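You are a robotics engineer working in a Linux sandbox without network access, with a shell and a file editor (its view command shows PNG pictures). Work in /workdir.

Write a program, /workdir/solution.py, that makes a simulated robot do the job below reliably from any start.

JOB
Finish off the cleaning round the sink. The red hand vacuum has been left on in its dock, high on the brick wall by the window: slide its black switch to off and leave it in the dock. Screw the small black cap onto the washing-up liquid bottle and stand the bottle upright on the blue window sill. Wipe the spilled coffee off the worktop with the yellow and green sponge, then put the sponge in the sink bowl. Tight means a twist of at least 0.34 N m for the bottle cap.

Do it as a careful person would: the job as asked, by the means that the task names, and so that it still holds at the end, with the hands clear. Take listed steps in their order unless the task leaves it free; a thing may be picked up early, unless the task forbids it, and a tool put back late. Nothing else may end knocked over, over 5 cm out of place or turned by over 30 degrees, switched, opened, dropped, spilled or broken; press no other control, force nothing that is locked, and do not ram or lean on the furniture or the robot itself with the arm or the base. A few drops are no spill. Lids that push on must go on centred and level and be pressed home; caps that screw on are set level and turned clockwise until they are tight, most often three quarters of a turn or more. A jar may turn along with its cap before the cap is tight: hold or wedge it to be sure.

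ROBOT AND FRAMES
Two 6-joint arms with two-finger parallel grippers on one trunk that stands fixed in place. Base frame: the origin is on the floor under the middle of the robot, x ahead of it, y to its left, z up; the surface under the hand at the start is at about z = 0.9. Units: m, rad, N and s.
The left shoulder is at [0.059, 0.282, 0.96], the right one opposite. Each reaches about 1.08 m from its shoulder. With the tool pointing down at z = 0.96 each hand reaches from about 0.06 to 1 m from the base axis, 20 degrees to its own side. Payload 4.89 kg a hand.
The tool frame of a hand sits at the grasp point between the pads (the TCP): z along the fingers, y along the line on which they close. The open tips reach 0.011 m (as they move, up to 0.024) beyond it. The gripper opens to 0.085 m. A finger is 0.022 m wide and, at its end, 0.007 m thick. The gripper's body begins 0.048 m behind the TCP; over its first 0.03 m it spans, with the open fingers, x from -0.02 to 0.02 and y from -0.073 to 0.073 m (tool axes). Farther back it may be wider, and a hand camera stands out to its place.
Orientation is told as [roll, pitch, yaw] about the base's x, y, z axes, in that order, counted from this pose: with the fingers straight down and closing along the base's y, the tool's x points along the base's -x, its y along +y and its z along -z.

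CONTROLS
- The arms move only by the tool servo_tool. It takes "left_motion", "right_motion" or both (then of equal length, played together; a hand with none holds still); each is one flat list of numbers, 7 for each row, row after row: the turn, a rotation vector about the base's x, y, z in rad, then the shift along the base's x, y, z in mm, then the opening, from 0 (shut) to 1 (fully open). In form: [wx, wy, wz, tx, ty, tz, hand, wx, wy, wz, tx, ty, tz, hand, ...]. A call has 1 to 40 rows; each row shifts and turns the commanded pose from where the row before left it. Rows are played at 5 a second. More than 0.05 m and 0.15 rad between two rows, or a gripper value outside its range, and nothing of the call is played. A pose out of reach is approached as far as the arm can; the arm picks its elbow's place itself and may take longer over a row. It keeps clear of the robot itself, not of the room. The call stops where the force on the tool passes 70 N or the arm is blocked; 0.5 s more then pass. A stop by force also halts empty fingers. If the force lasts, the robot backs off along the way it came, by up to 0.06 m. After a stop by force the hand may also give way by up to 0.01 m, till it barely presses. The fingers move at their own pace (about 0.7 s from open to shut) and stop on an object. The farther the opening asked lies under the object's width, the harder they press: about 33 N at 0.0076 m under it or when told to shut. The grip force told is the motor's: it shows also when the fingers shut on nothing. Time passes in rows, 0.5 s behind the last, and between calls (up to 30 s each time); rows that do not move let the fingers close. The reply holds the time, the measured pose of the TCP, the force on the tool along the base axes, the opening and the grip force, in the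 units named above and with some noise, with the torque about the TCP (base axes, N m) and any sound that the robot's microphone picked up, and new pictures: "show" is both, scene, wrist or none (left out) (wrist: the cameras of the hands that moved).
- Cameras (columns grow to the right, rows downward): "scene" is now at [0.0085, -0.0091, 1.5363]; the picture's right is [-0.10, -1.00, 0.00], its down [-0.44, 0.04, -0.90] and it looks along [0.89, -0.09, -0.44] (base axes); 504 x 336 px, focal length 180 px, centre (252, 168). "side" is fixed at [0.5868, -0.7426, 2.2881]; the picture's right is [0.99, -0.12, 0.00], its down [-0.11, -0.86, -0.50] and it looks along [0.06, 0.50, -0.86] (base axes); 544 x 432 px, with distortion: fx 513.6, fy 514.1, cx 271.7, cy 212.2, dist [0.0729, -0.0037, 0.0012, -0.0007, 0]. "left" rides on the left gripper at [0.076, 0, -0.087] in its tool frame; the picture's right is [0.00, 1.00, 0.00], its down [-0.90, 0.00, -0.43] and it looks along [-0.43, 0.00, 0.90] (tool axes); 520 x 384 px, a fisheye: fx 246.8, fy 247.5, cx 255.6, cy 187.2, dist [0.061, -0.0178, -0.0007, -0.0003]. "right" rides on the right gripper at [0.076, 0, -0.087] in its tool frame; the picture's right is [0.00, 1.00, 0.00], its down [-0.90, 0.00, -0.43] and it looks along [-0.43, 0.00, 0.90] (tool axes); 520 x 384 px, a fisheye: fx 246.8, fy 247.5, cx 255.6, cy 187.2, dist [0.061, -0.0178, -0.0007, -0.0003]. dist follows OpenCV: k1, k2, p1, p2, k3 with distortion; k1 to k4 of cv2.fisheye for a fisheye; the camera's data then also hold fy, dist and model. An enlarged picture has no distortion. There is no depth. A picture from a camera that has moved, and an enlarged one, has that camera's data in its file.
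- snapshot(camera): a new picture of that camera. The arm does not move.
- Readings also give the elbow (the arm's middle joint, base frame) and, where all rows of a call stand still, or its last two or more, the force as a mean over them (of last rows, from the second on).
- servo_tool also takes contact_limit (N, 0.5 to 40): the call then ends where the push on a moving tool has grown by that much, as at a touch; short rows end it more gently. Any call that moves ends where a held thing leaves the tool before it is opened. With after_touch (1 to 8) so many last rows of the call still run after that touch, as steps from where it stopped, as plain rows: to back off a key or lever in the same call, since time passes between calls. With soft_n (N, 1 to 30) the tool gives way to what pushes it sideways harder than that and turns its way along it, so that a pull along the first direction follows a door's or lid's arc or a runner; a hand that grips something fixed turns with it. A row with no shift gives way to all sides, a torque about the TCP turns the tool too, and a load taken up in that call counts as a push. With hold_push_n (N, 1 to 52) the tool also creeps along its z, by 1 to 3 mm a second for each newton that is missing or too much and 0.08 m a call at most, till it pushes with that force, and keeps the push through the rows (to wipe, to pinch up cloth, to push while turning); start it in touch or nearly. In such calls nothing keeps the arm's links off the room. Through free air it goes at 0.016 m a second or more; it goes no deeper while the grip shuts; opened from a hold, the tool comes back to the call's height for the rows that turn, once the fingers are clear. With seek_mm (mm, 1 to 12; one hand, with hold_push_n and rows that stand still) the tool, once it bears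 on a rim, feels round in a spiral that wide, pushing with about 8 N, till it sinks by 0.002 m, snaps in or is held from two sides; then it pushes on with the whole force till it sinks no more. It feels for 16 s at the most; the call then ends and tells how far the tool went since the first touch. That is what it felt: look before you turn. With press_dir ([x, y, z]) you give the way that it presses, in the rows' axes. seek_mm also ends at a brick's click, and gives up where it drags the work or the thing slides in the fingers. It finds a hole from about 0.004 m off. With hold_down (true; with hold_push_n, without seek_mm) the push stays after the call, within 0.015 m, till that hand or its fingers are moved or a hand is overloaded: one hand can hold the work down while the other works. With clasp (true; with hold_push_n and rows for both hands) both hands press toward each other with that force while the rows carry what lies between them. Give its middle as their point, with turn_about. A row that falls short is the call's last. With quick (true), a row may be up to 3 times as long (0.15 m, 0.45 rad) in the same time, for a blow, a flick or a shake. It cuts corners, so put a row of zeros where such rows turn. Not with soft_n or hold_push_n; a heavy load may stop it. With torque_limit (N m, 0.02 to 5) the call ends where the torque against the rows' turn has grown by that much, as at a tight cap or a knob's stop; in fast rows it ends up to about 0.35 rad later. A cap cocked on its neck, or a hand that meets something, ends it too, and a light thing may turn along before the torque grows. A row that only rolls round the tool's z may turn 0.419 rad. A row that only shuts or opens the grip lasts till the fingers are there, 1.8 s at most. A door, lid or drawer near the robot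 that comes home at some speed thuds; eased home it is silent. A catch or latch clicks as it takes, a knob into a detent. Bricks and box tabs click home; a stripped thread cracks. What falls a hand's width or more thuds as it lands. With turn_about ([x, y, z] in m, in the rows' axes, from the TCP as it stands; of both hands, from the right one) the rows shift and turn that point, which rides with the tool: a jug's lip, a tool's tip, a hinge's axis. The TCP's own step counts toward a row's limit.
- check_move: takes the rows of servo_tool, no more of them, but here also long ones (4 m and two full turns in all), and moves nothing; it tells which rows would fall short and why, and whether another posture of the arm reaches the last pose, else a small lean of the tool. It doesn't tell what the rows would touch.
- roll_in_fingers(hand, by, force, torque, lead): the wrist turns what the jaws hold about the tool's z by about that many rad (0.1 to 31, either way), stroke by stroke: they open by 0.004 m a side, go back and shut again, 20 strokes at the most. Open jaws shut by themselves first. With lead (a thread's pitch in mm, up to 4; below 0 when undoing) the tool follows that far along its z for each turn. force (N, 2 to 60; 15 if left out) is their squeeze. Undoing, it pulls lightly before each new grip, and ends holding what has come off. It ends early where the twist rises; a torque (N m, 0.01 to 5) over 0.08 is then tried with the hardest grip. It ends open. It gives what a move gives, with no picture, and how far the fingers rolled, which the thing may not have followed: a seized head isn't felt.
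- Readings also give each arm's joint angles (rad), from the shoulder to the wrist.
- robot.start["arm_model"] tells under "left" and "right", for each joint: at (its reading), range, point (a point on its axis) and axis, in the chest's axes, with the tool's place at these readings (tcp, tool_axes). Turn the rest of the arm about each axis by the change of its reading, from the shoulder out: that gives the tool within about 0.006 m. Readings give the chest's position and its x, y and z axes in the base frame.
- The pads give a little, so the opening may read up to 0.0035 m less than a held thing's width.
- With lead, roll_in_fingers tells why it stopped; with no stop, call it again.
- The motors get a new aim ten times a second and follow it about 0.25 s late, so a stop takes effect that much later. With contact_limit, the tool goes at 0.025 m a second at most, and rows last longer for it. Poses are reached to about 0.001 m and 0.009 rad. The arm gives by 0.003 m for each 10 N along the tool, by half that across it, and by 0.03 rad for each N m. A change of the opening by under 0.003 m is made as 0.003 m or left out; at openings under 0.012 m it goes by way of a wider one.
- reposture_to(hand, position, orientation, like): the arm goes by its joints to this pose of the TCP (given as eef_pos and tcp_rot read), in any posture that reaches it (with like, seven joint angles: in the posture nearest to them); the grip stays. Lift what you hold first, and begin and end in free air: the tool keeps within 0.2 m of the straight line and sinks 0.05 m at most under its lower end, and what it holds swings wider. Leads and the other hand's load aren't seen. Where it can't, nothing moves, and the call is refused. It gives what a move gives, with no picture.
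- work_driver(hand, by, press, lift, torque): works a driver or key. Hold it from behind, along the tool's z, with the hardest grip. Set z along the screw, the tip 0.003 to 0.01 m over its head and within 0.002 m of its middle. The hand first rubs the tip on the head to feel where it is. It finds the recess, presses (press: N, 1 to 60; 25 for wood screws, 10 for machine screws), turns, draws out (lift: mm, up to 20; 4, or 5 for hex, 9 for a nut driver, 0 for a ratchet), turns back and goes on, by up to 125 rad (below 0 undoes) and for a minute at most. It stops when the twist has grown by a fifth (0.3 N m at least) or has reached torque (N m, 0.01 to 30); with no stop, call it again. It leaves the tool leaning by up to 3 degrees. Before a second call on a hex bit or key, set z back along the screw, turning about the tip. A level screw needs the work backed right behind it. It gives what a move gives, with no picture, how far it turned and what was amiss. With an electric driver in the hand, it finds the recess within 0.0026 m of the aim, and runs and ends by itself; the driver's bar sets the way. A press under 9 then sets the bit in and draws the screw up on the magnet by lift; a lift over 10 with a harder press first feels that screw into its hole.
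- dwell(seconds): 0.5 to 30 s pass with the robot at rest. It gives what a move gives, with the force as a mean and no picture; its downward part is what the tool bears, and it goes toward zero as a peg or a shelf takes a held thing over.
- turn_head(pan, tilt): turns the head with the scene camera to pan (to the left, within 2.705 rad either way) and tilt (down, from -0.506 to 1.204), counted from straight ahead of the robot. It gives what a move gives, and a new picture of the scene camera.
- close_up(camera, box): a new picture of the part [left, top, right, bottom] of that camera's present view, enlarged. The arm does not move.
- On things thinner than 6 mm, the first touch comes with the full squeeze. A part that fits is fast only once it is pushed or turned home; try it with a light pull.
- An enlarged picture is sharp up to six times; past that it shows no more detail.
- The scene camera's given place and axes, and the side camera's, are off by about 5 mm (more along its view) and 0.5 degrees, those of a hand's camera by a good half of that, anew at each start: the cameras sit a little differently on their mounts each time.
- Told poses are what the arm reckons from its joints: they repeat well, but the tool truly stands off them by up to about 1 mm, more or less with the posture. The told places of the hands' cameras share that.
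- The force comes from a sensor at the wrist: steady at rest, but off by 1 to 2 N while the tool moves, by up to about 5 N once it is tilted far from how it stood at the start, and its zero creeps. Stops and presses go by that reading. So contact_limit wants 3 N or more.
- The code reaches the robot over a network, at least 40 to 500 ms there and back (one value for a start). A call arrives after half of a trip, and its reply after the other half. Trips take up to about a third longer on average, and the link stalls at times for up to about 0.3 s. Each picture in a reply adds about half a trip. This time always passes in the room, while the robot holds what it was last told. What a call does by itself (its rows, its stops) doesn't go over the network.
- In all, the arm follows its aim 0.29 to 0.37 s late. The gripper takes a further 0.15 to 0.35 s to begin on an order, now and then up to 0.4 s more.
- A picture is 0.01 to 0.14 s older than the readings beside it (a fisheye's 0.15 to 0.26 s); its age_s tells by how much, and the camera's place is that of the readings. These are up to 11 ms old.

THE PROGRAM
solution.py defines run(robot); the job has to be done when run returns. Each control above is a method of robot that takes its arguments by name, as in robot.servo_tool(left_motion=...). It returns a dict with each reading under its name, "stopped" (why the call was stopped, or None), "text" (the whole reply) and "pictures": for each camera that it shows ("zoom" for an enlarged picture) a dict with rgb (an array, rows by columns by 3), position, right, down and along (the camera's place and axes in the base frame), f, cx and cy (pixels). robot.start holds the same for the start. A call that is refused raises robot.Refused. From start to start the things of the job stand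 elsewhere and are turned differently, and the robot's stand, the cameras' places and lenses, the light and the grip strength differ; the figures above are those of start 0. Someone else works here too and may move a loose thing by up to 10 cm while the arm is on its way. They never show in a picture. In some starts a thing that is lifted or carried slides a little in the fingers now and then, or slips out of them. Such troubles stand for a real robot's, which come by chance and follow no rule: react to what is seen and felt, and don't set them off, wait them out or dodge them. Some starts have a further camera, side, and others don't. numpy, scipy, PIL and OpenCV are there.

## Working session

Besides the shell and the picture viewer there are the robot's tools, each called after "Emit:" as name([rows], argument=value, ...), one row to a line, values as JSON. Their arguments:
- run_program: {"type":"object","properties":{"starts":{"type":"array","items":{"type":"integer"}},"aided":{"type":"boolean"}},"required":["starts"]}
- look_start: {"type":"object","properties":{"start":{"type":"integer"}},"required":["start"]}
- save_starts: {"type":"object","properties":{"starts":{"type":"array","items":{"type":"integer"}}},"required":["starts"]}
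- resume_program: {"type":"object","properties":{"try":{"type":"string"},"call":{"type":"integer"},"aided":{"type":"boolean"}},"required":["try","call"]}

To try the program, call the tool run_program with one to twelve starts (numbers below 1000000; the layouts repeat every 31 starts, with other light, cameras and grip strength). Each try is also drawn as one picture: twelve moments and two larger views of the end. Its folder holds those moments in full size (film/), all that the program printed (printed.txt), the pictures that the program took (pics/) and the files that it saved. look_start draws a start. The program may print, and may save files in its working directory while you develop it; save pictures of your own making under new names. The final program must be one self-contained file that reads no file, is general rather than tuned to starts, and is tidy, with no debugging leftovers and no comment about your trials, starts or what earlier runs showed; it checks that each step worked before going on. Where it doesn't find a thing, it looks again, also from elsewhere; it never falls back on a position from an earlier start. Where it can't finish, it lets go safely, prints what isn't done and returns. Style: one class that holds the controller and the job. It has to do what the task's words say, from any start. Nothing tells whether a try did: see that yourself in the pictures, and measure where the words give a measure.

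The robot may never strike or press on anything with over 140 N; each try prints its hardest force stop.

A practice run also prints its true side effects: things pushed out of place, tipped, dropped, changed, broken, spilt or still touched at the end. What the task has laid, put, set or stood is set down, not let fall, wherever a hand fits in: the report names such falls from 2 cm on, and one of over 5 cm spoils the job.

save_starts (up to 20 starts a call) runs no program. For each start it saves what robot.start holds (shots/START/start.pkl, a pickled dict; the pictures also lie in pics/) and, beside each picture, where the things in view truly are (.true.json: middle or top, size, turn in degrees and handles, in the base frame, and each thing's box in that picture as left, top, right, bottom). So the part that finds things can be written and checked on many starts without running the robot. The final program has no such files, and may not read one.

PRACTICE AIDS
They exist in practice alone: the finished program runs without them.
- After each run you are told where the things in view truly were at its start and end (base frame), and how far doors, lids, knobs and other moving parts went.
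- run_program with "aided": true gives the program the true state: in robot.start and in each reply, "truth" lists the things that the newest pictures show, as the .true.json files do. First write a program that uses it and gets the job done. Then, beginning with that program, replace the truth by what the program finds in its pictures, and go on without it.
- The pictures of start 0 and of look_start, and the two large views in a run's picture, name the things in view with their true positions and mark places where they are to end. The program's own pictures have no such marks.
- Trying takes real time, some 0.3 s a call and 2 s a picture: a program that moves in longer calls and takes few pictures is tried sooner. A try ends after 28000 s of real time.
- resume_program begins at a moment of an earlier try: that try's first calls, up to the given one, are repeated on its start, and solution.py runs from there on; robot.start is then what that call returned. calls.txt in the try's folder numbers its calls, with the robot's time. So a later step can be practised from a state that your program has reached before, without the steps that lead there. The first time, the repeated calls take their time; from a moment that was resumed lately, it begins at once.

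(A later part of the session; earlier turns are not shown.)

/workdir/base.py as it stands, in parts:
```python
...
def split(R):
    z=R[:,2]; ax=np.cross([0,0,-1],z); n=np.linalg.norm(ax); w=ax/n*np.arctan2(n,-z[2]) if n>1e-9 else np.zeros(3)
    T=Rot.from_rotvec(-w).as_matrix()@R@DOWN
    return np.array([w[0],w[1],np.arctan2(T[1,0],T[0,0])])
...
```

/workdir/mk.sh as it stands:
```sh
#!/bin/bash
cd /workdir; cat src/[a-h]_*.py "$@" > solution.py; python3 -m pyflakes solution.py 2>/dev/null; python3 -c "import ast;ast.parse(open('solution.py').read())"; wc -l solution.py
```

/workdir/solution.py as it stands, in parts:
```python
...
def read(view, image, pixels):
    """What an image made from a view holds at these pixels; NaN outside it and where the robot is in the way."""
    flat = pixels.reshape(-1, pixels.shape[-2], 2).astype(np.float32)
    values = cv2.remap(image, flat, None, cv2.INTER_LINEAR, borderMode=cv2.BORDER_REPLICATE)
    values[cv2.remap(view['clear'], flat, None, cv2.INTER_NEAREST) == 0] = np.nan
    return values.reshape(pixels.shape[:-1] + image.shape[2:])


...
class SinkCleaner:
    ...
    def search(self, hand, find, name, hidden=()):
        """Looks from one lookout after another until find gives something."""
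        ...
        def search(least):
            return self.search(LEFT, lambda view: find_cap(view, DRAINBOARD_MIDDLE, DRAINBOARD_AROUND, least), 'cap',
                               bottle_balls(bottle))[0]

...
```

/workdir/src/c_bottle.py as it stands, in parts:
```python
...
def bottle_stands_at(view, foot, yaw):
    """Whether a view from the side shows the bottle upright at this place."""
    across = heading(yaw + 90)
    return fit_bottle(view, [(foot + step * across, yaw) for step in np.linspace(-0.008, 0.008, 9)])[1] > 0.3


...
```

```bash
cd /workdir && sed -i 's/np.linspace(-0.008, 0.008, 9)\])\[1\] > 0.3$/np.linspace(-0.008, 0.008, 9)])[1] > 0.27/' src/c_bottle.py && grep -n "0.008, 9" src/c_bottle.py && ./mk.sh && awk 'length>120' solution.py | wc -l && python3 - <<'E'
import ast,re
s=open('solution.py').read(); t=ast.parse(s)
names=[n.name for n in ast.walk(t) if isinstance(n,(ast.FunctionDef,ast.ClassDef))]+[x.id for n in t.body if isinstance(n,ast.Assign) for tg in n.targets for x in ast.walk(tg) if isinstance(x,ast.Name)]
print('unused',[n for n in names if len(re.findall(r'\b'+n+r'\b',s))<2])
print([l for l in s.split('\n') if re.search(r'open\(|truth|print\(|pickle|import ',l)])
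print([l.strip() for l in s.split('\n') if re.search(r'\b(trial|earlier|run \d|start \d|debug|TODO)\b',l)])
E
diff solution.py v/solution_032.py; cp solution.py v/solution_035.py; rm -rf src_035; cp -r src src_035
```

```text
95:    return fit_bottle(view, [(foot + step * across, yaw) for step in np.linspace(-0.008, 0.008, 9)])[1] > 0.27
1167 solution.py
0
unused ['__init__']
['import cv2', 'import numpy as np', 'from scipy.spatial.transform import Rotation', "        print(f'Not done: {undone} ({trouble}).')"]
[]
47c47
< BOTTLE_FLATNESS, CAPPED_HEIGHT = 0.66, 0.180
---
> BOTTLE_FLATNESS, CAPPED_HEIGHT = 0.62, 0.180
305,308c305,306
< def collar_likeness(view, feet, capped=False):
<     """For each point of a level grid, how well the dark collar of a bottle standing there shows.
< 
<     Under the cap only its near, outer edge is seen; many things have such an edge, so it counts for less."""
---
> def collar_likeness(view, feet):
>     """For each point of a level grid, how well the dark collar of a bottle standing there shows."""
317,319c315,316
<         contrast = outer - np.maximum(inner, ring) if capped else np.minimum(inner, outer) - ring
<         weight = 1.0 if way @ toward > -0.3 * np.hypot(*toward[:2]) else 0.0 if capped else 0.3
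<         total = total + weight * np.nan_to_num(np.tanh(contrast / 0.4))
---
>         weight = 1.0 if way @ toward > -0.3 * np.hypot(*toward[:2]) else 0.3
>         total = total + weight * np.nan_to_num(np.tanh((np.minimum(inner, outer) - ring) / 0.4))
321c318
<     return cv2.GaussianBlur(total / weights, (0, 0), 0.0005 / pitch) - (0.45 if capped else 0.0)
---
>     return cv2.GaussianBlur(total / weights, (0, 0), 0.0005 / pitch)
384c381
<     return fit_bottle(view, [(foot + step * across, yaw) for step in np.linspace(-0.008, 0.008, 9)])[1] > 0.27
---
>     return fit_bottle(view, [(foot + step * across, yaw) for step in np.linspace(-0.008, 0.008, 9)])[1] > 0.3
390c387
<     top = collar_likeness(view, feet, capped)
---
>     top = cap_likeness(view, feet + (CAPPED_HEIGHT - CAP_HEIGHT) * UP) if capped else collar_likeness(view, feet)
```

Emit:
run_program(starts=[39639,40655,41671,42687,43703,44719,45735,46751,47767,48783,49799,50815])

```text
start 39639: the program ran to its end; ended at 349 s after 173 calls; force stops 0; side effects: none; picture: runs/035_start39639/film.png
truly, at the start (base frame, m): vacuum switch middle [0.809, -0.442, 1.683], slid to 0.009 (shut 0.0, open 0.009); washing-up liquid bottle middle [0.605, 0.184, 0.985], turned 79.0 degrees; window sill top [0.974, 0.05, 0.93], turned -90.0 degrees; sponge middle [0.711, -0.378, 0.916]; sink bowl top [0.631, -0.121, 0.74], turned -90.0 degrees; roll of sandwich bags middle [0.718, 0.518, 1.242], turned -90.0 degrees; bottle cap middle [0.53, 0.34, 0.907], turned -90.0 degrees; roll of freezer bags middle [0.743, 0.553, 1.255], turned -90.0 degrees; tap spout middle [0.762, 0.033, 1.148], turned to 0.0 degrees (shut -15.0, open 95.0); waste knob middle [0.468, 0.079, 0.908], turned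 to -0.0 degrees (shut 0.0, open 70.0); roll of bin bags middle [0.743, 0.602, 1.257], turned -90.0 degrees; ice cube bag box middle [0.742, 0.602, 1.295], turned 0.0 degrees; washing soda box middle [0.685, 0.684, 1.298], turned -90.0 degrees; tap lever middle [0.784, -0.007, 1.012], turned to 0.0 degrees (shut 0.0, open 30.0); soap pump middle [0.896, 0.496, 1.134], slid to -0.0 (shut 0.0, open 0.013)
truly, at the end (base frame, m): vacuum switch middle [0.81, -0.443, 1.674], slid to -0.0 (shut 0.0, open 0.009); washing-up liquid bottle middle [0.97, 0.256, 1.018], turned -5.0 degrees; window sill top [0.974, 0.05, 0.93], turned -90.0 degrees; sponge middle [0.612, -0.174, 0.756]; sink bowl top [0.631, -0.121, 0.74], turned -90.0 degrees; roll of sandwich bags middle [0.718, 0.518, 1.242], turned -90.0 degrees; tap spout middle [0.762, 0.033, 1.148], turned to 0.0 degrees (shut -15.0, open 95.0); roll of freezer bags middle [0.743, 0.553, 1.255], turned -90.0 degrees; roll of bin bags middle [0.743, 0.602, 1.257], turned -90.0 degrees; ice cube bag box middle [0.742, 0.602, 1.295], turned 0.0 degrees; waste knob middle [0.468, 0.079, 0.908], turned to -0.0 degrees (shut 0.0, open 70.0); tap lever middle [0.784, -0.007, 1.012], turned to 0.0 degrees (shut 0.0, open 30.0); soap pump middle [0.896, 0.496, 1.134], slid to -0.0 (shut 0.0, open 0.013); bottle cap middle [0.97, 0.256, 1.1], turned 100.0 degrees; tap temperature collar middle [0.784, 0.01, 0.963], turned to -0.0 degrees (shut -30.0, open 45.0); capsule lid middle [0.727, -0.682, 1.113], turned to -0.0 degrees (shut 0.0, open 95.0)
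truly, parts that move: vacuum switch slides from 0 (shut) to 9 (open) mm: 9 at the start, -0 to 9 on the way, -0 at the end; tap spout turns from -15 (shut) to 95 (open) degrees: 0 at the start, 0 to 0 on the way, 0 at the end; waste knob turns from 0 (shut) to 70 (open) degrees: -0 at the start, -0 to -0 on the way, -0 at the end; tap lever turns from 0 (shut) to 30 (open) degrees: 0 at the start, 0 to 0 on the way, 0 at the end; soap pump slides from 0 (shut) to 13 (open) mm: -0 at the start, -0 to -0 on the way, -0 at the end; tap temperature collar turns from -30 (shut) to 45 (open) degrees: -0 at the start, -0 to -0 on the way, -0 at the end; capsule lid turns from 0 (shut) to 95 (open) degrees: -0 at the start, -0 to -0 on the way, -0 at the end; waste pin slides from 0 (shut) to 11 (open) mm: -0 at the start, -0 to -0 on the way, -0 at the end

start 40655: the program ran to its end; ended at 310 s after 175 calls; force stops 0; side effects: none; picture: runs/035_start40655/film.png
truly, at the start (base frame, m): vacuum switch middle [0.809, -0.442, 1.683], slid to 0.009 (shut 0.0, open 0.009); washing-up liquid bottle middle [0.455, 0.202, 0.985], turned -76.0 degrees; window sill top [0.974, 0.05, 0.93], turned -90.0 degrees; sponge middle [0.721, -0.502, 0.916]; sink bowl top [0.631, -0.121, 0.74], turned -90.0 degrees; bottle cap middle [0.53, 0.34, 0.907], turned -90.0 degrees; roll of freezer bags middle [0.743, 0.553, 1.255], turned -90.0 degrees; tap spout middle [0.762, 0.033, 1.148], turned to 0.0 degrees (shut -15.0, open 95.0); waste knob middle [0.468, 0.079, 0.908], turned to -0.0 degrees (shut 0.0, open 70.0); roll of bin bags middle [0.743, 0.602, 1.257], turned -90.0 degrees; ice cube bag box middle [0.742, 0.602, 1.295], turned 0.0 degrees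; washing soda box middle [0.685, 0.684, 1.298], turned -90.0 degrees; tap lever middle [0.784, -0.007, 1.012], turned to 0.0 degrees (shut 0.0, open 30.0); soap pump middle [0.896, 0.496, 1.134], slid to -0.0 (shut 0.0, open 0.013)
truly, at the end (base frame, m): vacuum switch middle [0.808, -0.442, 1.674], slid to 0.0001 (shut 0.0, open 0.009); washing-up liquid bottle middle [0.975, 0.256, 1.018], turned -179.0 degrees; window sill top [0.974, 0.05, 0.93], turned -90.0 degrees; sponge middle [0.602, -0.174, 0.756]; sink bowl top [0.631, -0.121, 0.74], turned -90.0 degrees; tap spout middle [0.762, 0.033, 1.148], turned to 0.0 degrees (shut -15.0, open 95.0); roll of freezer bags middle [0.743, 0.553, 1.255], turned -90.0 degrees; roll of bin bags middle [0.743, 0.602, 1.257], turned -90.0 degrees; ice cube bag box middle [0.742, 0.602, 1.295], turned 0.0 degrees; waste knob middle [0.468, 0.079, 0.908], turned to -0.0 degrees (shut 0.0, open 70.0); tap lever middle [0.784, -0.007, 1.012], turned to 0.0 degrees (shut 0.0, open 30.0); soap pump middle [0.896, 0.496, 1.134], slid to -0.0 (shut 0.0, open 0.013); tap temperature collar middle [0.784, 0.01, 0.963], turned to -0.0 degrees (shut -30.0, open 45.0); bottle cap middle [0.975, 0.256, 1.1], turned 101.0 degrees; capsule lid middle [0.727, -0.682, 1.113], turned to -0.0 degrees (shut 0.0, open 95.0); washing soda box middle [0.685, 0.684, 1.298], turned -90.0 degrees
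truly, parts that move: vacuum switch slides from 0 (shut) to 9 (open) mm: 9 at the start, 0.1 to 9 on the way, 0.1 at the end; tap spout turns from -15 (shut) to 95 (open) degrees: 0 at the start, 0 to 0 on the way, 0 at the end; waste knob turns from 0 (shut) to 70 (open) degrees: -0 at the start, -0 to -0 on the way, -0 at the end; tap lever turns from 0 (shut) to 30 (open) degrees: 0 at the start, 0 to 0 on the way, 0 at the end; soap pump slides from 0 (shut) to 13 (open) mm: -0 at the start, -0 to -0 on the way, -0 at the end; tap temperature collar turns from -30 (shut) to 45 (open) degrees: -0 at the start, -0 to -0 on the way, -0 at the end; capsule lid turns from 0 (shut) to 95 (open) degrees: -0 at the start, -0 to -0 on the way, -0 at the end; waste pin slides from 0 (shut) to 11 (open) mm: -0 at the start, -0 to -0 on the way, -0 at the end

start 41671: the program ran to its end; ended at 304 s after 174 calls; force stops 0; side effects: none; picture: runs/035_start41671/film.png
truly, at the start (base frame, m): vacuum switch middle [0.809, -0.442, 1.683], slid to 0.009 (shut 0.0, open 0.009); washing-up liquid bottle middle [0.647, 0.372, 0.985], turned -115.0 degrees; window sill top [0.974, 0.05, 0.93], turned -90.0 degrees; sponge middle [0.716, -0.492, 0.916]; sink bowl top [0.631, -0.121, 0.74], turned -90.0 degrees; roll of sandwich bags middle [0.718, 0.518, 1.242], turned -90.0 degrees; bottle cap middle [0.53, 0.34, 0.907], turned -90.0 degrees; roll of freezer bags middle [0.743, 0.553, 1.255], turned -90.0 degrees; tap spout middle [0.762, 0.033, 1.148], turned to 0.0 degrees (shut -15.0, open 95.0); waste knob middle [0.468, 0.079, 0.908], turned to -0.0 degrees (shut 0.0, open 70.0); roll of bin bags middle [0.743, 0.602, 1.257], turned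 -90.0 degrees; ice cube bag box middle [0.742, 0.602, 1.295], turned 0.0 degrees; washing soda box middle [0.685, 0.684, 1.298], turned -90.0 degrees; tap lever middle [0.784, -0.007, 1.012], turned to 0.0 degrees (shut 0.0, open 30.0); soap pump middle [0.896, 0.496, 1.134], slid to -0.0 (shut 0.0, open 0.013)
truly, at the end (base frame, m): vacuum switch middle [0.809, -0.442, 1.674], slid to 0.0001 (shut 0.0, open 0.009); washing-up liquid bottle middle [0.969, 0.257, 1.018], turned -179.0 degrees; window sill top [0.974, 0.05, 0.93], turned -90.0 degrees; sponge middle [0.599, -0.174, 0.756]; sink bowl top [0.631, -0.121, 0.74], turned -90.0 degrees; tap spout middle [0.762, 0.033, 1.148], turned to 0.0 degrees (shut -15.0, open 95.0); roll of freezer bags middle [0.743, 0.553, 1.255], turned -90.0 degrees; roll of bin bags middle [0.743, 0.602, 1.257], turned -90.0 degrees; waste knob middle [0.468, 0.079, 0.908], turned to -0.0 degrees (shut 0.0, open 70.0); ice cube bag box middle [0.742, 0.602, 1.295], turned 0.0 degrees; tap lever middle [0.784, -0.007, 1.012], turned to 0.0 degrees (shut 0.0, open 30.0); soap pump middle [0.896, 0.496, 1.134], slid to -0.0 (shut 0.0, open 0.013); bottle cap middle [0.969, 0.257, 1.1], turned 115.0 degrees; tap temperature collar middle [0.784, 0.01, 0.963], turned to -0.0 degrees (shut -30.0, open 45.0); capsule lid middle [0.727, -0.682, 1.113], turned to -0.0 degrees (shut 0.0, open 95.0); washing soda box middle [0.685, 0.684, 1.298], turned -90.0 degrees
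truly, parts that move: vacuum switch slides from 0 (shut) to 9 (open) mm: 9 at the start, 0.1 to 9 on the way, 0.1 at the end; tap spout turns from -15 (shut) to 95 (open) degrees: 0 at the start, 0 to 0 on the way, 0 at the end; waste knob turns from 0 (shut) to 70 (open) degrees: -0 at the start, -0 to -0 on the way, -0 at the end; tap lever turns from 0 (shut) to 30 (open) degrees: 0 at the start, 0 to 0 on the way, 0 at the end; soap pump slides from 0 (shut) to 13 (open) mm: -0 at the start, -0 to -0 on the way, -0 at the end; tap temperature collar turns from -30 (shut) to 45 (open) degrees: -0 at the start, -0 to -0 on the way, -0 at the end; capsule lid turns from 0 (shut) to 95 (open) degrees: -0 at the start, -0 to -0 on the way, -0 at the end; right stop valve turns from 0 (shut) to 360 (open) degrees: 360 at the start, 360 to 360 on the way, 360 at the end

start 42687: the program ran to its end; ended at 296 s after 172 calls; force stops 0; side effects: none; picture: runs/035_start42687/film.png
truly, at the start (base frame, m): vacuum switch middle [0.809, -0.442, 1.683], slid to 0.009 (shut 0.0, open 0.009); washing-up liquid bottle middle [0.631, 0.336, 0.985], turned 134.0 degrees; window sill top [0.974, 0.05, 0.93], turned -90.0 degrees; sponge middle [0.678, -0.433, 0.916]; sink bowl top [0.631, -0.121, 0.74], turned -90.0 degrees; bottle cap middle [0.53, 0.34, 0.907], turned -90.0 degrees; roll of freezer bags middle [0.743, 0.553, 1.255], turned -90.0 degrees; tap spout middle [0.762, 0.033, 1.148], turned to 0.0 degrees (shut -15.0, open 95.0); waste knob middle [0.468, 0.079, 0.908], turned to -0.0 degrees (shut 0.0, open 70.0); roll of bin bags middle [0.743, 0.602, 1.257], turned -90.0 degrees; ice cube bag box middle [0.742, 0.602, 1.295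], turned 0.0 degrees; washing soda box middle [0.685, 0.684, 1.298], turned -90.0 degrees; tap lever middle [0.784, -0.007, 1.012], turned to 0.0 degrees (shut 0.0, open 30.0); soap pump middle [0.896, 0.496, 1.134], slid to -0.0 (shut 0.0, open 0.013)
truly, at the end (base frame, m): vacuum switch middle [0.81, -0.442, 1.674], slid to 0.0001 (shut 0.0, open 0.009); washing-up liquid bottle middle [0.965, 0.269, 1.018], turned -175.0 degrees; window sill top [0.974, 0.05, 0.93], turned -90.0 degrees; sponge middle [0.6, -0.167, 0.756]; sink bowl top [0.631, -0.121, 0.74], turned -90.0 degrees; tap spout middle [0.762, 0.033, 1.148], turned to 0.0 degrees (shut -15.0, open 95.0); roll of freezer bags middle [0.743, 0.553, 1.255], turned -90.0 degrees; roll of bin bags middle [0.743, 0.602, 1.257], turned -90.0 degrees; ice cube bag box middle [0.742, 0.602, 1.295], turned 0.0 degrees; waste knob middle [0.468, 0.079, 0.908], turned to -0.0 degrees (shut 0.0, open 70.0); tap lever middle [0.784, -0.007, 1.012], turned to 0.0 degrees (shut 0.0, open 30.0); soap pump middle [0.896, 0.496, 1.134], slid to -0.0 (shut 0.0, open 0.013); washing soda box middle [0.685, 0.684, 1.298], turned -90.0 degrees; bottle cap middle [0.965, 0.269, 1.1], turned 99.0 degrees
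truly, parts that move: vacuum switch slides from 0 (shut) to 9 (open) mm: 9 at the start, 0.1 to 9 on the way, 0.1 at the end; tap spout turns from -15 (shut) to 95 (open) degrees: 0 at the start, 0 to 0 on the way, 0 at the end; waste knob turns from 0 (shut) to 70 (open) degrees: -0 at the start, -0 to -0 on the way, -0 at the end; tap lever turns from 0 (shut) to 30 (open) degrees: 0 at the start, 0 to 0 on the way, 0 at the end; soap pump slides from 0 (shut) to 13 (open) mm: -0 at the start, -0 to -0 on the way, -0 at the end; right stop valve turns from 0 (shut) to 360 (open) degrees: 360 at the start, 360 to 360 on the way, 360 at the end; left stop valve turns from 0 (shut) to 360 (open) degrees: 360 at the start, 360 to 360 on the way, 360 at the end; tap temperature collar turns from -30 (shut) to 45 (open) degrees: -0 at the start, -0 to -0 on the way, -0 at the end

start 43703: the program ran to its end; ended at 350 s after 175 calls; force stops 0; side effects: none; picture: runs/035_start43703/film.png
truly, at the start (base frame, m): vacuum switch middle [0.809, -0.442, 1.683], slid to 0.009 (shut 0.0, open 0.009); washing-up liquid bottle middle [0.74, 0.254, 0.986], turned 16.0 degrees; window sill top [0.974, 0.05, 0.93], turned -90.0 degrees; sponge middle [0.715, -0.394, 0.916]; sink bowl top [0.631, -0.121, 0.74], turned -90.0 degrees; roll of sandwich bags middle [0.718, 0.518, 1.242], turned -90.0 degrees; bottle cap middle [0.53, 0.34, 0.907], turned -90.0 degrees; roll of freezer bags middle [0.743, 0.553, 1.255], turned -90.0 degrees; tap spout middle [0.762, 0.033, 1.148], turned to 0.0 degrees (shut -15.0, open 95.0); waste knob middle [0.468, 0.079, 0.908], turned to -0.0 degrees (shut 0.0, open 70.0); roll of bin bags middle [0.743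, 0.602, 1.257], turned -90.0 degrees; ice cube bag box middle [0.742, 0.602, 1.295], turned 0.0 degrees; washing soda box middle [0.685, 0.684, 1.298], turned -90.0 degrees; tap lever middle [0.784, -0.007, 1.012], turned to 0.0 degrees (shut 0.0, open 30.0); soap pump middle [0.896, 0.496, 1.134], slid to -0.0 (shut 0.0, open 0.013)
truly, at the end (base frame, m): vacuum switch middle [0.811, -0.442, 1.674], slid to 0.0001 (shut 0.0, open 0.009); washing-up liquid bottle middle [0.973, 0.266, 1.018], turned 0.0 degrees; window sill top [0.974, 0.05, 0.93], turned -90.0 degrees; sponge middle [0.609, -0.171, 0.756]; sink bowl top [0.631, -0.121, 0.74], turned -90.0 degrees; roll of sandwich bags middle [0.718, 0.518, 1.242], turned -90.0 degrees; tap spout middle [0.762, 0.033, 1.148], turned to 0.0 degrees (shut -15.0, open 95.0); roll of freezer bags middle [0.743, 0.553, 1.255], turned -90.0 degrees; roll of bin bags middle [0.743, 0.602, 1.257], turned -90.0 degrees; ice cube bag box middle [0.742, 0.602, 1.295], turned 0.0 degrees; waste knob middle [0.468, 0.079, 0.908], turned to -0.0 degrees (shut 0.0, open 70.0); tap lever middle [0.784, -0.007, 1.012], turned to 0.0 degrees (shut 0.0, open 30.0); soap pump middle [0.896, 0.496, 1.134], slid to -0.0 (shut 0.0, open 0.013); capsule lid middle [0.727, -0.682, 1.113], turned to -0.0 degrees (shut 0.0, open 95.0); bottle cap middle [0.973, 0.266, 1.1], turned 102.0 degrees; tap temperature collar middle [0.784, 0.01, 0.963], turned to -0.0 degrees (shut -30.0, open 45.0)
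truly, parts that move: vacuum switch slides from 0 (shut) to 9 (open) mm: 9 at the start, 0.1 to 9 on the way, 0.1 at the end; tap spout turns from -15 (shut) to 95 (open) degrees: 0 at the start, 0 to 0 on the way, 0 at the end; waste knob turns from 0 (shut) to 70 (open) degrees: -0 at the start, -0 to -0 on the way, -0 at the end; tap lever turns from 0 (shut) to 30 (open) degrees: 0 at the start, 0 to 0 on the way, 0 at the end; soap pump slides from 0 (shut) to 13 (open) mm: -0 at the start, -0 to -0 on the way, -0 at the end; tap temperature collar turns from -30 (shut) to 45 (open) degrees: -0 at the start, -0 to -0 on the way, -0 at the end; capsule lid turns from 0 (shut) to 95 (open) degrees: -0 at the start, -0 to -0 on the way, -0 at the end; right stop valve turns from 0 (shut) to 360 (open) degrees: 360 at the start, 360 to 360 on the way, 360 at the end

start 44719: the program ran to its end; ended at 404 s after 200 calls; force stops 0; side effects: none; picture: runs/035_start44719/film.png
truly, at the start (base frame, m): vacuum switch middle [0.809, -0.442, 1.683], slid to 0.009 (shut 0.0, open 0.009); washing-up liquid bottle middle [0.718, 0.321, 0.985], turned -160.0 degrees; window sill top [0.974, 0.05, 0.93], turned -90.0 degrees; sponge middle [0.714, -0.496, 0.916]; sink bowl top [0.631, -0.121, 0.74], turned -90.0 degrees; roll of sandwich bags middle [0.718, 0.518, 1.242], turned -90.0 degrees; bottle cap middle [0.53, 0.34, 0.907], turned -90.0 degrees; roll of freezer bags middle [0.743, 0.553, 1.255], turned -90.0 degrees; tap spout middle [0.762, 0.033, 1.148], turned to 0.0 degrees (shut -15.0, open 95.0); waste knob middle [0.468, 0.079, 0.908], turned to -0.0 degrees (shut 0.0, open 70.0); roll of bin bags middle [0.743, 0.602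, 1.257], turned -90.0 degrees; ice cube bag box middle [0.742, 0.602, 1.295], turned 0.0 degrees; washing soda box middle [0.685, 0.684, 1.298], turned -90.0 degrees; tap lever middle [0.784, -0.007, 1.012], turned to 0.0 degrees (shut 0.0, open 30.0); soap pump middle [0.896, 0.496, 1.134], slid to -0.0 (shut 0.0, open 0.013)
truly, at the end (base frame, m): vacuum switch middle [0.811, -0.442, 1.674], slid to -0.0 (shut 0.0, open 0.009); washing-up liquid bottle middle [0.97, 0.26, 1.018], turned -174.0 degrees; window sill top [0.974, 0.05, 0.93], turned -90.0 degrees; sponge middle [0.599, -0.171, 0.756]; sink bowl top [0.631, -0.121, 0.74], turned -90.0 degrees; roll of sandwich bags middle [0.718, 0.518, 1.242], turned -90.0 degrees; tap spout middle [0.762, 0.033, 1.148], turned to 0.0 degrees (shut -15.0, open 95.0); roll of freezer bags middle [0.743, 0.553, 1.255], turned -90.0 degrees; roll of bin bags middle [0.743, 0.602, 1.257], turned -90.0 degrees; ice cube bag box middle [0.742, 0.602, 1.295], turned 0.0 degrees; waste knob middle [0.468, 0.079, 0.908], turned to -0.0 degrees (shut 0.0, open 70.0); soap pump middle [0.896, 0.496, 1.134], slid to -0.0 (shut 0.0, open 0.013); bottle cap middle [0.97, 0.26, 1.1], turned 101.0 degrees; washing soda box middle [0.685, 0.684, 1.298], turned -90.0 degrees; tap temperature collar middle [0.784, 0.01, 0.963], turned to -0.0 degrees (shut -30.0, open 45.0)
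truly, parts that move: vacuum switch slides from 0 (shut) to 9 (open) mm: 9 at the start, -0 to 9 on the way, -0 at the end; tap spout turns from -15 (shut) to 95 (open) degrees: 0 at the start, 0 to 0 on the way, 0 at the end; waste knob turns from 0 (shut) to 70 (open) degrees: -0 at the start, -0 to -0 on the way, -0 at the end; tap lever turns from 0 (shut) to 30 (open) degrees: 0 at the start, 0 to 0 on the way, 0 at the end; soap pump slides from 0 (shut) to 13 (open) mm: -0 at the start, -0 to -0 on the way, -0 at the end; tap temperature collar turns from -30 (shut) to 45 (open) degrees: -0 at the start, -0 to -0 on the way, -0 at the end; right stop valve turns from 0 (shut) to 360 (open) degrees: 360 at the start, 360 to 360 on the way, 360 at the end; left stop valve turns from 0 (shut) to 360 (open) degrees: 360 at the start, 360 to 360 on the way, 360 at the end

start 45735: the program ran to its end; ended at 303 s after 170 calls; force stops 0; side effects: none; picture: runs/035_start45735/film.png
truly, at the start (base frame, m): vacuum switch middle [0.809, -0.442, 1.683], slid to 0.009 (shut 0.0, open 0.009); washing-up liquid bottle middle [0.521, 0.186, 0.985], turned -107.0 degrees; window sill top [0.974, 0.05, 0.93], turned -90.0 degrees; sponge middle [0.75, -0.39, 0.916]; sink bowl top [0.631, -0.121, 0.74], turned -90.0 degrees; bottle cap middle [0.53, 0.34, 0.907], turned -90.0 degrees; roll of freezer bags middle [0.743, 0.553, 1.255], turned -90.0 degrees; tap spout middle [0.762, 0.033, 1.148], turned to 0.0 degrees (shut -15.0, open 95.0); waste knob middle [0.468, 0.079, 0.908], turned to -0.0 degrees (shut 0.0, open 70.0); roll of bin bags middle [0.743, 0.602, 1.257], turned -90.0 degrees; ice cube bag box middle [0.742, 0.602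, 1.295], turned 0.0 degrees; washing soda box middle [0.685, 0.684, 1.298], turned -90.0 degrees; soap pump middle [0.896, 0.496, 1.134], slid to -0.0 (shut 0.0, open 0.013)
truly, at the end (base frame, m): vacuum switch middle [0.808, -0.442, 1.674], slid to -0.0 (shut 0.0, open 0.009); washing-up liquid bottle middle [0.968, 0.26, 1.018], turned 176.0 degrees; window sill top [0.974, 0.05, 0.93], turned -90.0 degrees; sponge middle [0.602, -0.17, 0.756]; sink bowl top [0.631, -0.121, 0.74], turned -90.0 degrees; tap spout middle [0.762, 0.033, 1.148], turned to 0.0 degrees (shut -15.0, open 95.0); roll of freezer bags middle [0.743, 0.553, 1.255], turned -90.0 degrees; roll of bin bags middle [0.743, 0.602, 1.257], turned -90.0 degrees; ice cube bag box middle [0.742, 0.602, 1.295], turned 0.0 degrees; waste knob middle [0.468, 0.079, 0.908], turned to -0.0 degrees (shut 0.0, open 70.0); tap lever middle [0.784, -0.007, 1.012], turned to 0.0 degrees (shut 0.0, open 30.0); soap pump middle [0.896, 0.496, 1.134], slid to -0.0 (shut 0.0, open 0.013); bottle cap middle [0.968, 0.26, 1.1], turned 96.0 degrees; washing soda box middle [0.685, 0.684, 1.298], turned -90.0 degrees; tap temperature collar middle [0.784, 0.01, 0.963], turned to -0.0 degrees (shut -30.0, open 45.0)
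truly, parts that move: vacuum switch slides from 0 (shut) to 9 (open) mm: 9 at the start, 0 to 9 on the way, -0 at the end; tap spout turns from -15 (shut) to 95 (open) degrees: 0 at the start, 0 to 0 on the way, 0 at the end; waste knob turns from 0 (shut) to 70 (open) degrees: -0 at the start, -0 to -0 on the way, -0 at the end; soap pump slides from 0 (shut) to 13 (open) mm: -0 at the start, -0 to -0 on the way, -0 at the end; tap temperature collar turns from -30 (shut) to 45 (open) degrees: -0 at the start, -0 to -0 on the way, -0 at the end; tap lever turns from 0 (shut) to 30 (open) degrees: 0 at the start, 0 to 0 on the way, 0 at the end; waste pin slides from 0 (shut) to 11 (open) mm: -0 at the start, -0 to -0 on the way, -0 at the end; right stop valve turns from 0 (shut) to 360 (open) degrees: 360 at the start, 360 to 360 on the way, 360 at the end

start 46751: the program ran to its end; ended at 308 s after 171 calls; force stops 0; side effects: none; picture: runs/035_start46751/film.png
truly, at the start (base frame, m): vacuum switch middle [0.809, -0.492, 1.683], slid to 0.009 (shut 0.0, open 0.009); washing-up liquid bottle middle [0.625, 0.288, 0.985], turned 24.0 degrees; window sill top [0.974, 0.0, 0.93], turned -90.0 degrees; sponge middle [0.763, -0.46, 0.916]; sink bowl top [0.631, -0.171, 0.74], turned -90.0 degrees; bottle cap middle [0.53, 0.29, 0.907], turned -90.0 degrees; roll of freezer bags middle [0.743, 0.503, 1.255], turned -90.0 degrees; roll of bin bags middle [0.743, 0.552, 1.257], turned -90.0 degrees; ice cube bag box middle [0.742, 0.552, 1.295], turned 0.0 degrees; tap spout middle [0.762, -0.017, 1.148], turned to 0.0 degrees (shut -15.0, open 95.0); washing soda box middle [0.685, 0.634, 1.298], turned -90.0 degrees; waste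 knob middle [0.468, 0.029, 0.908], turned to -0.0 degrees (shut 0.0, open 70.0); tap lever middle [0.784, -0.057, 1.012], turned to 0.0 degrees (shut 0.0, open 30.0); soap pump middle [0.896, 0.446, 1.134], slid to -0.0 (shut 0.0, open 0.013); pack of sponge cloths middle [0.747, 0.561, 1.483], turned -90.0 degrees; right stop valve middle [0.845, 0.534, 1.064], turned to 360.0 degrees (shut 0.0, open 360.0)
truly, at the end (base frame, m): vacuum switch middle [0.81, -0.492, 1.674], slid to -0.0 (shut 0.0, open 0.009); washing-up liquid bottle middle [0.967, 0.209, 1.018], turned 1.0 degrees; window sill top [0.974, 0.0, 0.93], turned -90.0 degrees; sponge middle [0.607, -0.221, 0.756]; sink bowl top [0.631, -0.171, 0.74], turned -90.0 degrees; tap spout middle [0.762, -0.017, 1.148], turned to 0.0 degrees (shut -15.0, open 95.0); roll of freezer bags middle [0.743, 0.503, 1.255], turned -90.0 degrees; roll of bin bags middle [0.743, 0.552, 1.257], turned -90.0 degrees; ice cube bag box middle [0.742, 0.552, 1.295], turned 0.0 degrees; waste knob middle [0.468, 0.029, 0.908], turned to -0.0 degrees (shut 0.0, open 70.0); tap lever middle [0.784, -0.057, 1.012], turned to 0.0 degrees (shut 0.0, open 30.0); soap pump middle [0.896, 0.446, 1.134], slid to -0.0 (shut 0.0, open 0.013); bottle cap middle [0.967, 0.209, 1.1], turned 95.0 degrees; tap temperature collar middle [0.784, -0.04, 0.963], turned to -0.0 degrees (shut -30.0, open 45.0); washing soda box middle [0.685, 0.634, 1.298], turned -90.0 degrees; capsule lid middle [0.727, -0.732, 1.113], turned to -0.0 degrees (shut 0.0, open 95.0)
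truly, parts that move: vacuum switch slides from 0 (shut) to 9 (open) mm: 9 at the start, -0 to 9 on the way, -0 at the end; tap spout turns from -15 (shut) to 95 (open) degrees: 0 at the start, 0 to 0 on the way, 0 at the end; waste knob turns from 0 (shut) to 70 (open) degrees: -0 at the start, -0 to -0 on the way, -0 at the end; tap lever turns from 0 (shut) to 30 (open) degrees: 0 at the start, 0 to 0 on the way, 0 at the end; soap pump slides from 0 (shut) to 13 (open) mm: -0 at the start, -0 to -0 on the way, -0 at the end; right stop valve turns from 0 (shut) to 360 (open) degrees: 360 at the start, 360 to 360 on the way, 360 at the end; tap temperature collar turns from -30 (shut) to 45 (open) degrees: -0 at the start, -0 to -0 on the way, -0 at the end; capsule lid turns from 0 (shut) to 95 (open) degrees: -0 at the start, -0 to -0 on the way, -0 at the end

start 47767: the program ran to its end; ended at 380 s after 201 calls; force stops 0; side effects: none; picture: runs/035_start47767/film.png
truly, at the start (base frame, m): vacuum switch middle [0.809, -0.442, 1.683], slid to 0.009 (shut 0.0, open 0.009); washing-up liquid bottle middle [0.716, 0.178, 0.985], turned 120.0 degrees; window sill top [0.974, 0.05, 0.93], turned -90.0 degrees; sponge middle [0.731, -0.423, 0.916]; sink bowl top [0.631, -0.121, 0.74], turned -90.0 degrees; roll of sandwich bags middle [0.718, 0.518, 1.242], turned -90.0 degrees; bottle cap middle [0.53, 0.34, 0.907], turned -90.0 degrees; roll of freezer bags middle [0.743, 0.553, 1.255], turned -90.0 degrees; tap spout middle [0.762, 0.033, 1.148], turned to 0.0 degrees (shut -15.0, open 95.0); waste knob middle [0.468, 0.079, 0.908], turned to -0.0 degrees (shut 0.0, open 70.0); roll of bin bags middle [0.743, 0.602,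 1.257], turned -90.0 degrees; ice cube bag box middle [0.742, 0.602, 1.295], turned 0.0 degrees; washing soda box middle [0.685, 0.684, 1.298], turned -90.0 degrees; tap lever middle [0.784, -0.007, 1.012], turned to 0.0 degrees (shut 0.0, open 30.0); soap pump middle [0.896, 0.496, 1.134], slid to -0.0 (shut 0.0, open 0.013)
truly, at the end (base frame, m): vacuum switch middle [0.808, -0.442, 1.674], slid to -0.0 (shut 0.0, open 0.009); washing-up liquid bottle middle [0.972, 0.264, 1.018], turned -176.0 degrees; window sill top [0.974, 0.05, 0.93], turned -90.0 degrees; sponge middle [0.603, -0.166, 0.756]; sink bowl top [0.631, -0.121, 0.74], turned -90.0 degrees; tap spout middle [0.762, 0.033, 1.148], turned to 0.0 degrees (shut -15.0, open 95.0); roll of freezer bags middle [0.743, 0.553, 1.255], turned -90.0 degrees; roll of bin bags middle [0.743, 0.602, 1.257], turned -90.0 degrees; ice cube bag box middle [0.742, 0.602, 1.295], turned 0.0 degrees; waste knob middle [0.468, 0.079, 0.908], turned to -0.0 degrees (shut 0.0, open 70.0); soap pump middle [0.896, 0.496, 1.134], slid to -0.0 (shut 0.0, open 0.013); tap lever middle [0.784, -0.007, 1.012], turned to 0.0 degrees (shut 0.0, open 30.0); washing soda box middle [0.685, 0.684, 1.298], turned -90.0 degrees; bottle cap middle [0.972, 0.264, 1.1], turned 102.0 degrees; tap temperature collar middle [0.784, 0.01, 0.963], turned to -0.0 degrees (shut -30.0, open 45.0)
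truly, parts that move: vacuum switch slides from 0 (shut) to 9 (open) mm: 9 at the start, -0 to 9 on the way, -0 at the end; tap spout turns from -15 (shut) to 95 (open) degrees: 0 at the start, 0 to 0 on the way, 0 at the end; waste knob turns from 0 (shut) to 70 (open) degrees: -0 at the start, -0 to -0 on the way, -0 at the end; tap lever turns from 0 (shut) to 30 (open) degrees: 0 at the start, 0 to 0 on the way, 0 at the end; soap pump slides from 0 (shut) to 13 (open) mm: -0 at the start, -0 to -0 on the way, -0 at the end; tap temperature collar turns from -30 (shut) to 45 (open) degrees: -0 at the start, -0 to -0 on the way, -0 at the end; right stop valve turns from 0 (shut) to 360 (open) degrees: 360 at the start, 360 to 360 on the way, 360 at the end; waste pin slides from 0 (shut) to 11 (open) mm: -0 at the start, -0 to -0 on the way, -0 at the end

start 48783: the program ran to its end; ended at 311 s after 172 calls; force stops 0; side effects: none; picture: runs/035_start48783/film.png
truly, at the start (base frame, m): vacuum switch middle [0.809, -0.442, 1.683], slid to 0.009 (shut 0.0, open 0.009); washing-up liquid bottle middle [0.754, 0.366, 0.986], turned -67.0 degrees; window sill top [0.974, 0.05, 0.93], turned -90.0 degrees; sponge middle [0.553, -0.561, 0.916]; sink bowl top [0.631, -0.121, 0.74], turned -90.0 degrees; roll of sandwich bags middle [0.718, 0.518, 1.242], turned -90.0 degrees; bottle cap middle [0.53, 0.34, 0.907], turned -90.0 degrees; roll of freezer bags middle [0.743, 0.553, 1.255], turned -90.0 degrees; tap spout middle [0.762, 0.033, 1.148], turned to 0.0 degrees (shut -15.0, open 95.0); waste knob middle [0.468, 0.079, 0.908], turned to -0.0 degrees (shut 0.0, open 70.0); roll of bin bags middle [0.743, 0.602, 1.257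], turned -90.0 degrees; ice cube bag box middle [0.742, 0.602, 1.295], turned 0.0 degrees; washing soda box middle [0.685, 0.684, 1.298], turned -90.0 degrees; tap lever middle [0.784, -0.007, 1.012], turned to 0.0 degrees (shut 0.0, open 30.0); soap pump middle [0.896, 0.496, 1.134], slid to -0.0 (shut 0.0, open 0.013)
truly, at the end (base frame, m): vacuum switch middle [0.808, -0.442, 1.674], slid to -0.0 (shut 0.0, open 0.009); washing-up liquid bottle middle [0.972, 0.256, 1.018], turned 179.0 degrees; window sill top [0.974, 0.05, 0.93], turned -90.0 degrees; sponge middle [0.604, -0.175, 0.756]; sink bowl top [0.631, -0.121, 0.74], turned -90.0 degrees; tap spout middle [0.762, 0.033, 1.148], turned to 0.0 degrees (shut -15.0, open 95.0); roll of freezer bags middle [0.743, 0.553, 1.255], turned -90.0 degrees; roll of bin bags middle [0.743, 0.602, 1.257], turned -90.0 degrees; ice cube bag box middle [0.742, 0.602, 1.295], turned 0.0 degrees; waste knob middle [0.468, 0.079, 0.908], turned to -0.0 degrees (shut 0.0, open 70.0); tap lever middle [0.784, -0.007, 1.012], turned to 0.0 degrees (shut 0.0, open 30.0); soap pump middle [0.896, 0.496, 1.134], slid to -0.0 (shut 0.0, open 0.013); bottle cap middle [0.972, 0.256, 1.1], turned 104.0 degrees; tap temperature collar middle [0.784, 0.01, 0.963], turned to -0.0 degrees (shut -30.0, open 45.0); capsule lid middle [0.727, -0.682, 1.113], turned to -0.0 degrees (shut 0.0, open 95.0); washing soda box middle [0.685, 0.684, 1.298], turned -90.0 degrees
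truly, parts that move: vacuum switch slides from 0 (shut) to 9 (open) mm: 9 at the start, -0 to 9 on the way, -0 at the end; tap spout turns from -15 (shut) to 95 (open) degrees: 0 at the start, 0 to 0 on the way, 0 at the end; waste knob turns from 0 (shut) to 70 (open) degrees: -0 at the start, -0 to -0 on the way, -0 at the end; tap lever turns from 0 (shut) to 30 (open) degrees: 0 at the start, 0 to 0 on the way, 0 at the end; soap pump slides from 0 (shut) to 13 (open) mm: -0 at the start, -0 to -0 on the way, -0 at the end; tap temperature collar turns from -30 (shut) to 45 (open) degrees: -0 at the start, -0 to -0 on the way, -0 at the end; capsule lid turns from 0 (shut) to 95 (open) degrees: -0 at the start, -0 to -0 on the way, -0 at the end; right stop valve turns from 0 (shut) to 360 (open) degrees: 360 at the start, 360 to 360 on the way, 360 at the end

start 49799: the program ran to its end; ended at 367 s after 204 calls; force stops 0; side effects: none; picture: runs/035_start49799/film.png
truly, at the start (base frame, m): vacuum switch middle [0.809, -0.442, 1.683], slid to 0.009 (shut 0.0, open 0.009); washing-up liquid bottle middle [0.735, 0.172, 0.985], turned 58.0 degrees; window sill top [0.974, 0.05, 0.93], turned -90.0 degrees; sponge middle [0.719, -0.403, 0.916]; sink bowl top [0.631, -0.121, 0.74], turned -90.0 degrees; bottle cap middle [0.53, 0.34, 0.907], turned -90.0 degrees; roll of freezer bags middle [0.743, 0.553, 1.255], turned -90.0 degrees; tap spout middle [0.762, 0.033, 1.148], turned to 0.0 degrees (shut -15.0, open 95.0); waste knob middle [0.468, 0.079, 0.908], turned to -0.0 degrees (shut 0.0, open 70.0); roll of bin bags middle [0.743, 0.602, 1.257], turned -90.0 degrees; ice cube bag box middle [0.742, 0.602, 1.295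], turned 0.0 degrees; washing soda box middle [0.685, 0.684, 1.298], turned -90.0 degrees; soap pump middle [0.896, 0.496, 1.134], slid to -0.0 (shut 0.0, open 0.013)
truly, at the end (base frame, m): vacuum switch middle [0.808, -0.442, 1.674], slid to 0.0001 (shut 0.0, open 0.009); washing-up liquid bottle middle [0.971, 0.26, 1.018], turned 4.0 degrees; window sill top [0.974, 0.05, 0.93], turned -90.0 degrees; sponge middle [0.603, -0.171, 0.756]; sink bowl top [0.631, -0.121, 0.74], turned -90.0 degrees; tap spout middle [0.762, 0.033, 1.148], turned to 0.0 degrees (shut -15.0, open 95.0); roll of freezer bags middle [0.743, 0.553, 1.255], turned -90.0 degrees; roll of bin bags middle [0.743, 0.602, 1.257], turned -90.0 degrees; ice cube bag box middle [0.742, 0.602, 1.295], turned 0.0 degrees; waste knob middle [0.468, 0.079, 0.908], turned to -0.0 degrees (shut 0.0, open 70.0); tap lever middle [0.784, -0.007, 1.012], turned to 0.0 degrees (shut 0.0, open 30.0); soap pump middle [0.896, 0.496, 1.134], slid to -0.0 (shut 0.0, open 0.013); bottle cap middle [0.971, 0.26, 1.1], turned 103.0 degrees; washing soda box middle [0.685, 0.684, 1.298], turned -90.0 degrees; tap temperature collar middle [0.784, 0.01, 0.963], turned to -0.0 degrees (shut -30.0, open 45.0)
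truly, parts that move: vacuum switch slides from 0 (shut) to 9 (open) mm: 9 at the start, 0.1 to 9 on the way, 0.1 at the end; tap spout turns from -15 (shut) to 95 (open) degrees: 0 at the start, 0 to 0 on the way, 0 at the end; waste knob turns from 0 (shut) to 70 (open) degrees: -0 at the start, -0 to -0 on the way, -0 at the end; soap pump slides from 0 (shut) to 13 (open) mm: -0 at the start, -0 to -0 on the way, -0 at the end; tap temperature collar turns from -30 (shut) to 45 (open) degrees: -0 at the start, -0 to -0 on the way, -0 at the end; tap lever turns from 0 (shut) to 30 (open) degrees: 0 at the start, 0 to 0 on the way, 0 at the end; right stop valve turns from 0 (shut) to 360 (open) degrees: 360 at the start, 360 to 360 on the way, 360 at the end; capsule lid turns from 0 (shut) to 95 (open) degrees: -0 at the start, -0 to -0 on the way, -0 at the end

start 50815: the program ran to its end; ended at 311 s after 174 calls; force stops 0; side effects: none; picture: runs/035_start50815/film.png
truly, at the start (base frame, m): vacuum switch middle [0.809, -0.492, 1.683], slid to 0.009 (shut 0.0, open 0.009); washing-up liquid bottle middle [0.698, 0.232, 0.985], turned 46.0 degrees; window sill top [0.974, 0.0, 0.93], turned -90.0 degrees; sponge middle [0.713, -0.439, 0.917]; sink bowl top [0.631, -0.171, 0.74], turned -90.0 degrees; bottle cap middle [0.53, 0.29, 0.907], turned -90.0 degrees; roll of freezer bags middle [0.743, 0.503, 1.255], turned -90.0 degrees; roll of bin bags middle [0.743, 0.552, 1.257], turned -90.0 degrees; ice cube bag box middle [0.742, 0.552, 1.295], turned 0.0 degrees; tap spout middle [0.762, -0.017, 1.148], turned to 0.0 degrees (shut -15.0, open 95.0); washing soda box middle [0.685, 0.634, 1.298], turned -90.0 degrees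; waste knob middle [0.468, 0.029, 0.908], turned to -0.0 degrees (shut 0.0, open 70.0); tap lever middle [0.784, -0.057, 1.012], turned to 0.0 degrees (shut 0.0, open 30.0); soap pump middle [0.896, 0.446, 1.134], slid to -0.0 (shut 0.0, open 0.013); pack of sponge cloths middle [0.747, 0.561, 1.483], turned -90.0 degrees; right stop valve middle [0.845, 0.534, 1.064], turned to 360.0 degrees (shut 0.0, open 360.0)
truly, at the end (base frame, m): vacuum switch middle [0.81, -0.492, 1.674], slid to 0.0001 (shut 0.0, open 0.009); washing-up liquid bottle middle [0.972, 0.205, 1.018], turned -4.0 degrees; window sill top [0.974, 0.0, 0.93], turned -90.0 degrees; sponge middle [0.601, -0.226, 0.756]; sink bowl top [0.631, -0.171, 0.74], turned -90.0 degrees; tap spout middle [0.762, -0.017, 1.148], turned to 0.0 degrees (shut -15.0, open 95.0); roll of freezer bags middle [0.743, 0.503, 1.255], turned -90.0 degrees; waste knob middle [0.468, 0.029, 0.908], turned to -0.0 degrees (shut 0.0, open 70.0); roll of bin bags middle [0.743, 0.552, 1.257], turned -90.0 degrees; ice cube bag box middle [0.742, 0.552, 1.295], turned 0.0 degrees; tap lever middle [0.784, -0.057, 1.012], turned to 0.0 degrees (shut 0.0, open 30.0); soap pump middle [0.896, 0.446, 1.134], slid to -0.0 (shut 0.0, open 0.013); tap temperature collar middle [0.784, -0.04, 0.963], turned to -0.0 degrees (shut -30.0, open 45.0); bottle cap middle [0.972, 0.205, 1.1], turned 104.0 degrees; capsule lid middle [0.727, -0.732, 1.113], turned to -0.0 degrees (shut 0.0, open 95.0)
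truly, parts that move: vacuum switch slides from 0 (shut) to 9 (open) mm: 9 at the start, 0.1 to 9 on the way, 0.1 at the end; tap spout turns from -15 (shut) to 95 (open) degrees: 0 at the start, 0 to 0 on the way, 0 at the end; waste knob turns from 0 (shut) to 70 (open) degrees: -0 at the start, -0 to -0 on the way, -0 at the end; tap lever turns from 0 (shut) to 30 (open) degrees: 0 at the start, 0 to 0 on the way, 0 at the end; soap pump slides from 0 (shut) to 13 (open) mm: -0 at the start, -0 to -0 on the way, -0 at the end; right stop valve turns from 0 (shut) to 360 (open) degrees: 360 at the start, 360 to 360 on the way, 360 at the end; tap temperature collar turns from -30 (shut) to 45 (open) degrees: -0 at the start, -0 to -0 on the way, -0 at the end; capsule lid turns from 0 (shut) to 95 (open) degrees: -0 at the start, -0 to -0 on the way, -0 at the end
```

```bash
cd /workdir && cmp solution.py v/solution_035.py && echo same && wc -c runs/035_*/printed.txt | tail -13 && ls runs/035_start39639 runs/035_start39639/film && python3 - <<'E'
import cv2,glob,numpy as np
ims=[]
for d in sorted(glob.glob('runs/035_start*')):
    i=cv2.imread(d+'/film.png'); h,w=i.shape[:2]
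    c=cv2.resize(i[int(h*0.6):, w//2:],(480,300),interpolation=cv2.INTER_AREA)
    cv2.putText(c,d.split('start')[1],(5,18),0,0.6,(255,255,255),2); ims.append(c)
cv2.imwrite('v/ends035.png',np.vstack([np.hstack(ims[k:k+3]) for k in range(0,12,3)]))
E
for s in 39639 44719 47767 49799; do echo $s; awk '{printf "%s ", substr($4,1,2)}' runs/035_start$s/calls.txt; echo; done
```

```text
same
0 runs/035_start39639/printed.txt
0 runs/035_start40655/printed.txt
0 runs/035_start41671/printed.txt
0 runs/035_start42687/printed.txt
0 runs/035_start43703/printed.txt
0 runs/035_start44719/printed.txt
0 runs/035_start45735/printed.txt
0 runs/035_start46751/printed.txt
0 runs/035_start47767/printed.txt
0 runs/035_start48783/printed.txt
0 runs/035_start49799/printed.txt
0 runs/035_start50815/printed.txt
0 total
runs/035_start39639:
calls.txt
film
film.png
pics
printed.txt
solution.py

runs/035_start39639/film:
00_0s.png
01_18s.png
02_41s.png
03_62s.png
04_79s.png
05_105s.png
06_128s.png
07_170s.png
08_206s.png
09_247s.png
10_307s.png
11_349s.png
39639
tu cl se se sn se sn se se se dw se se se se se se se se se se se se se se se se sn se se tu se se se se sn se sn ch se sn se sn se dw se se dw se se dw se dw se se se sn ch se se se sn se se se sn cl se se sn cl se sn se sn se se se se se se se se dw se se se dw se se se se se se se se se se se se se se se se se se se se se se se se sn se sn se se sn se dw se se dw se dw se dw se dw se se dw se dw se se sn se se se se se sn se sn se sn se sn se se se se se se se se se se se se se se sn se se se se se sn se se se 
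44719
tu cl se se sn se sn se se se dw se se se se se se se se se se se se se sn se se tu se se se se sn se sn se sn ch se sn se sn se dw se se dw dw se dw se dw se dw se dw se se se se se sn se sn ch se sn se sn se dw se se dw se se dw se dw se se se sn ch ch se se se sn se se se sn cl se se sn cl se sn se sn se se se se se se se se dw se se se dw se se se se se se se se se se se se se se se se se se se se se se se se sn se sn se se sn se dw se se dw se dw se dw se dw se dw dw se dw se se sn se se se se se sn se sn se sn se sn se se se se se se se se se se se se se se sn se se se se se sn se se se 
47767
tu cl se se sn se sn se se se dw se se se se se se se se se se se se se se se sn se se tu se se se se sn se sn se sn ch se sn se sn se dw se se dw se se dw se dw se se se sn ch ch ch ch se se se sn se se se sn cl se se sn cl se sn se sn se se se se se se se se dw se se se dw se se se se se se se se se se se se se se se se se se se se se se se se sn se sn se se sn se dw se se dw dw se dw se dw se dw se dw se se se se se se sn se se sn se dw se se dw se dw se dw se dw se dw dw se dw se se sn se se se se se sn se sn se sn se sn se se se se se se se se se se se se se se sn se se se se se sn se se se 
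49799
tu cl se se sn se sn se se se dw se se se se se se se se se se se se se se se se se sn se se tu se se se se sn se sn ch se sn se sn se dw se se dw se se dw se dw se se se sn ch ch se se se sn se sn ch se sn se sn se dw se se dw se se dw se dw se se se sn ch ch se se se sn se se se sn cl se se sn cl se sn se sn se se se se se se se se dw se se dw se dw se se se se se se se se se se se se se se se se se se se se se se se se sn se sn se se sn se dw se se dw se dw se dw se dw se dw se dw se dw se se sn se se se se se sn se sn se sn se sn se se se se se se se se se se se se se se sn se se se se se sn se se se 
```

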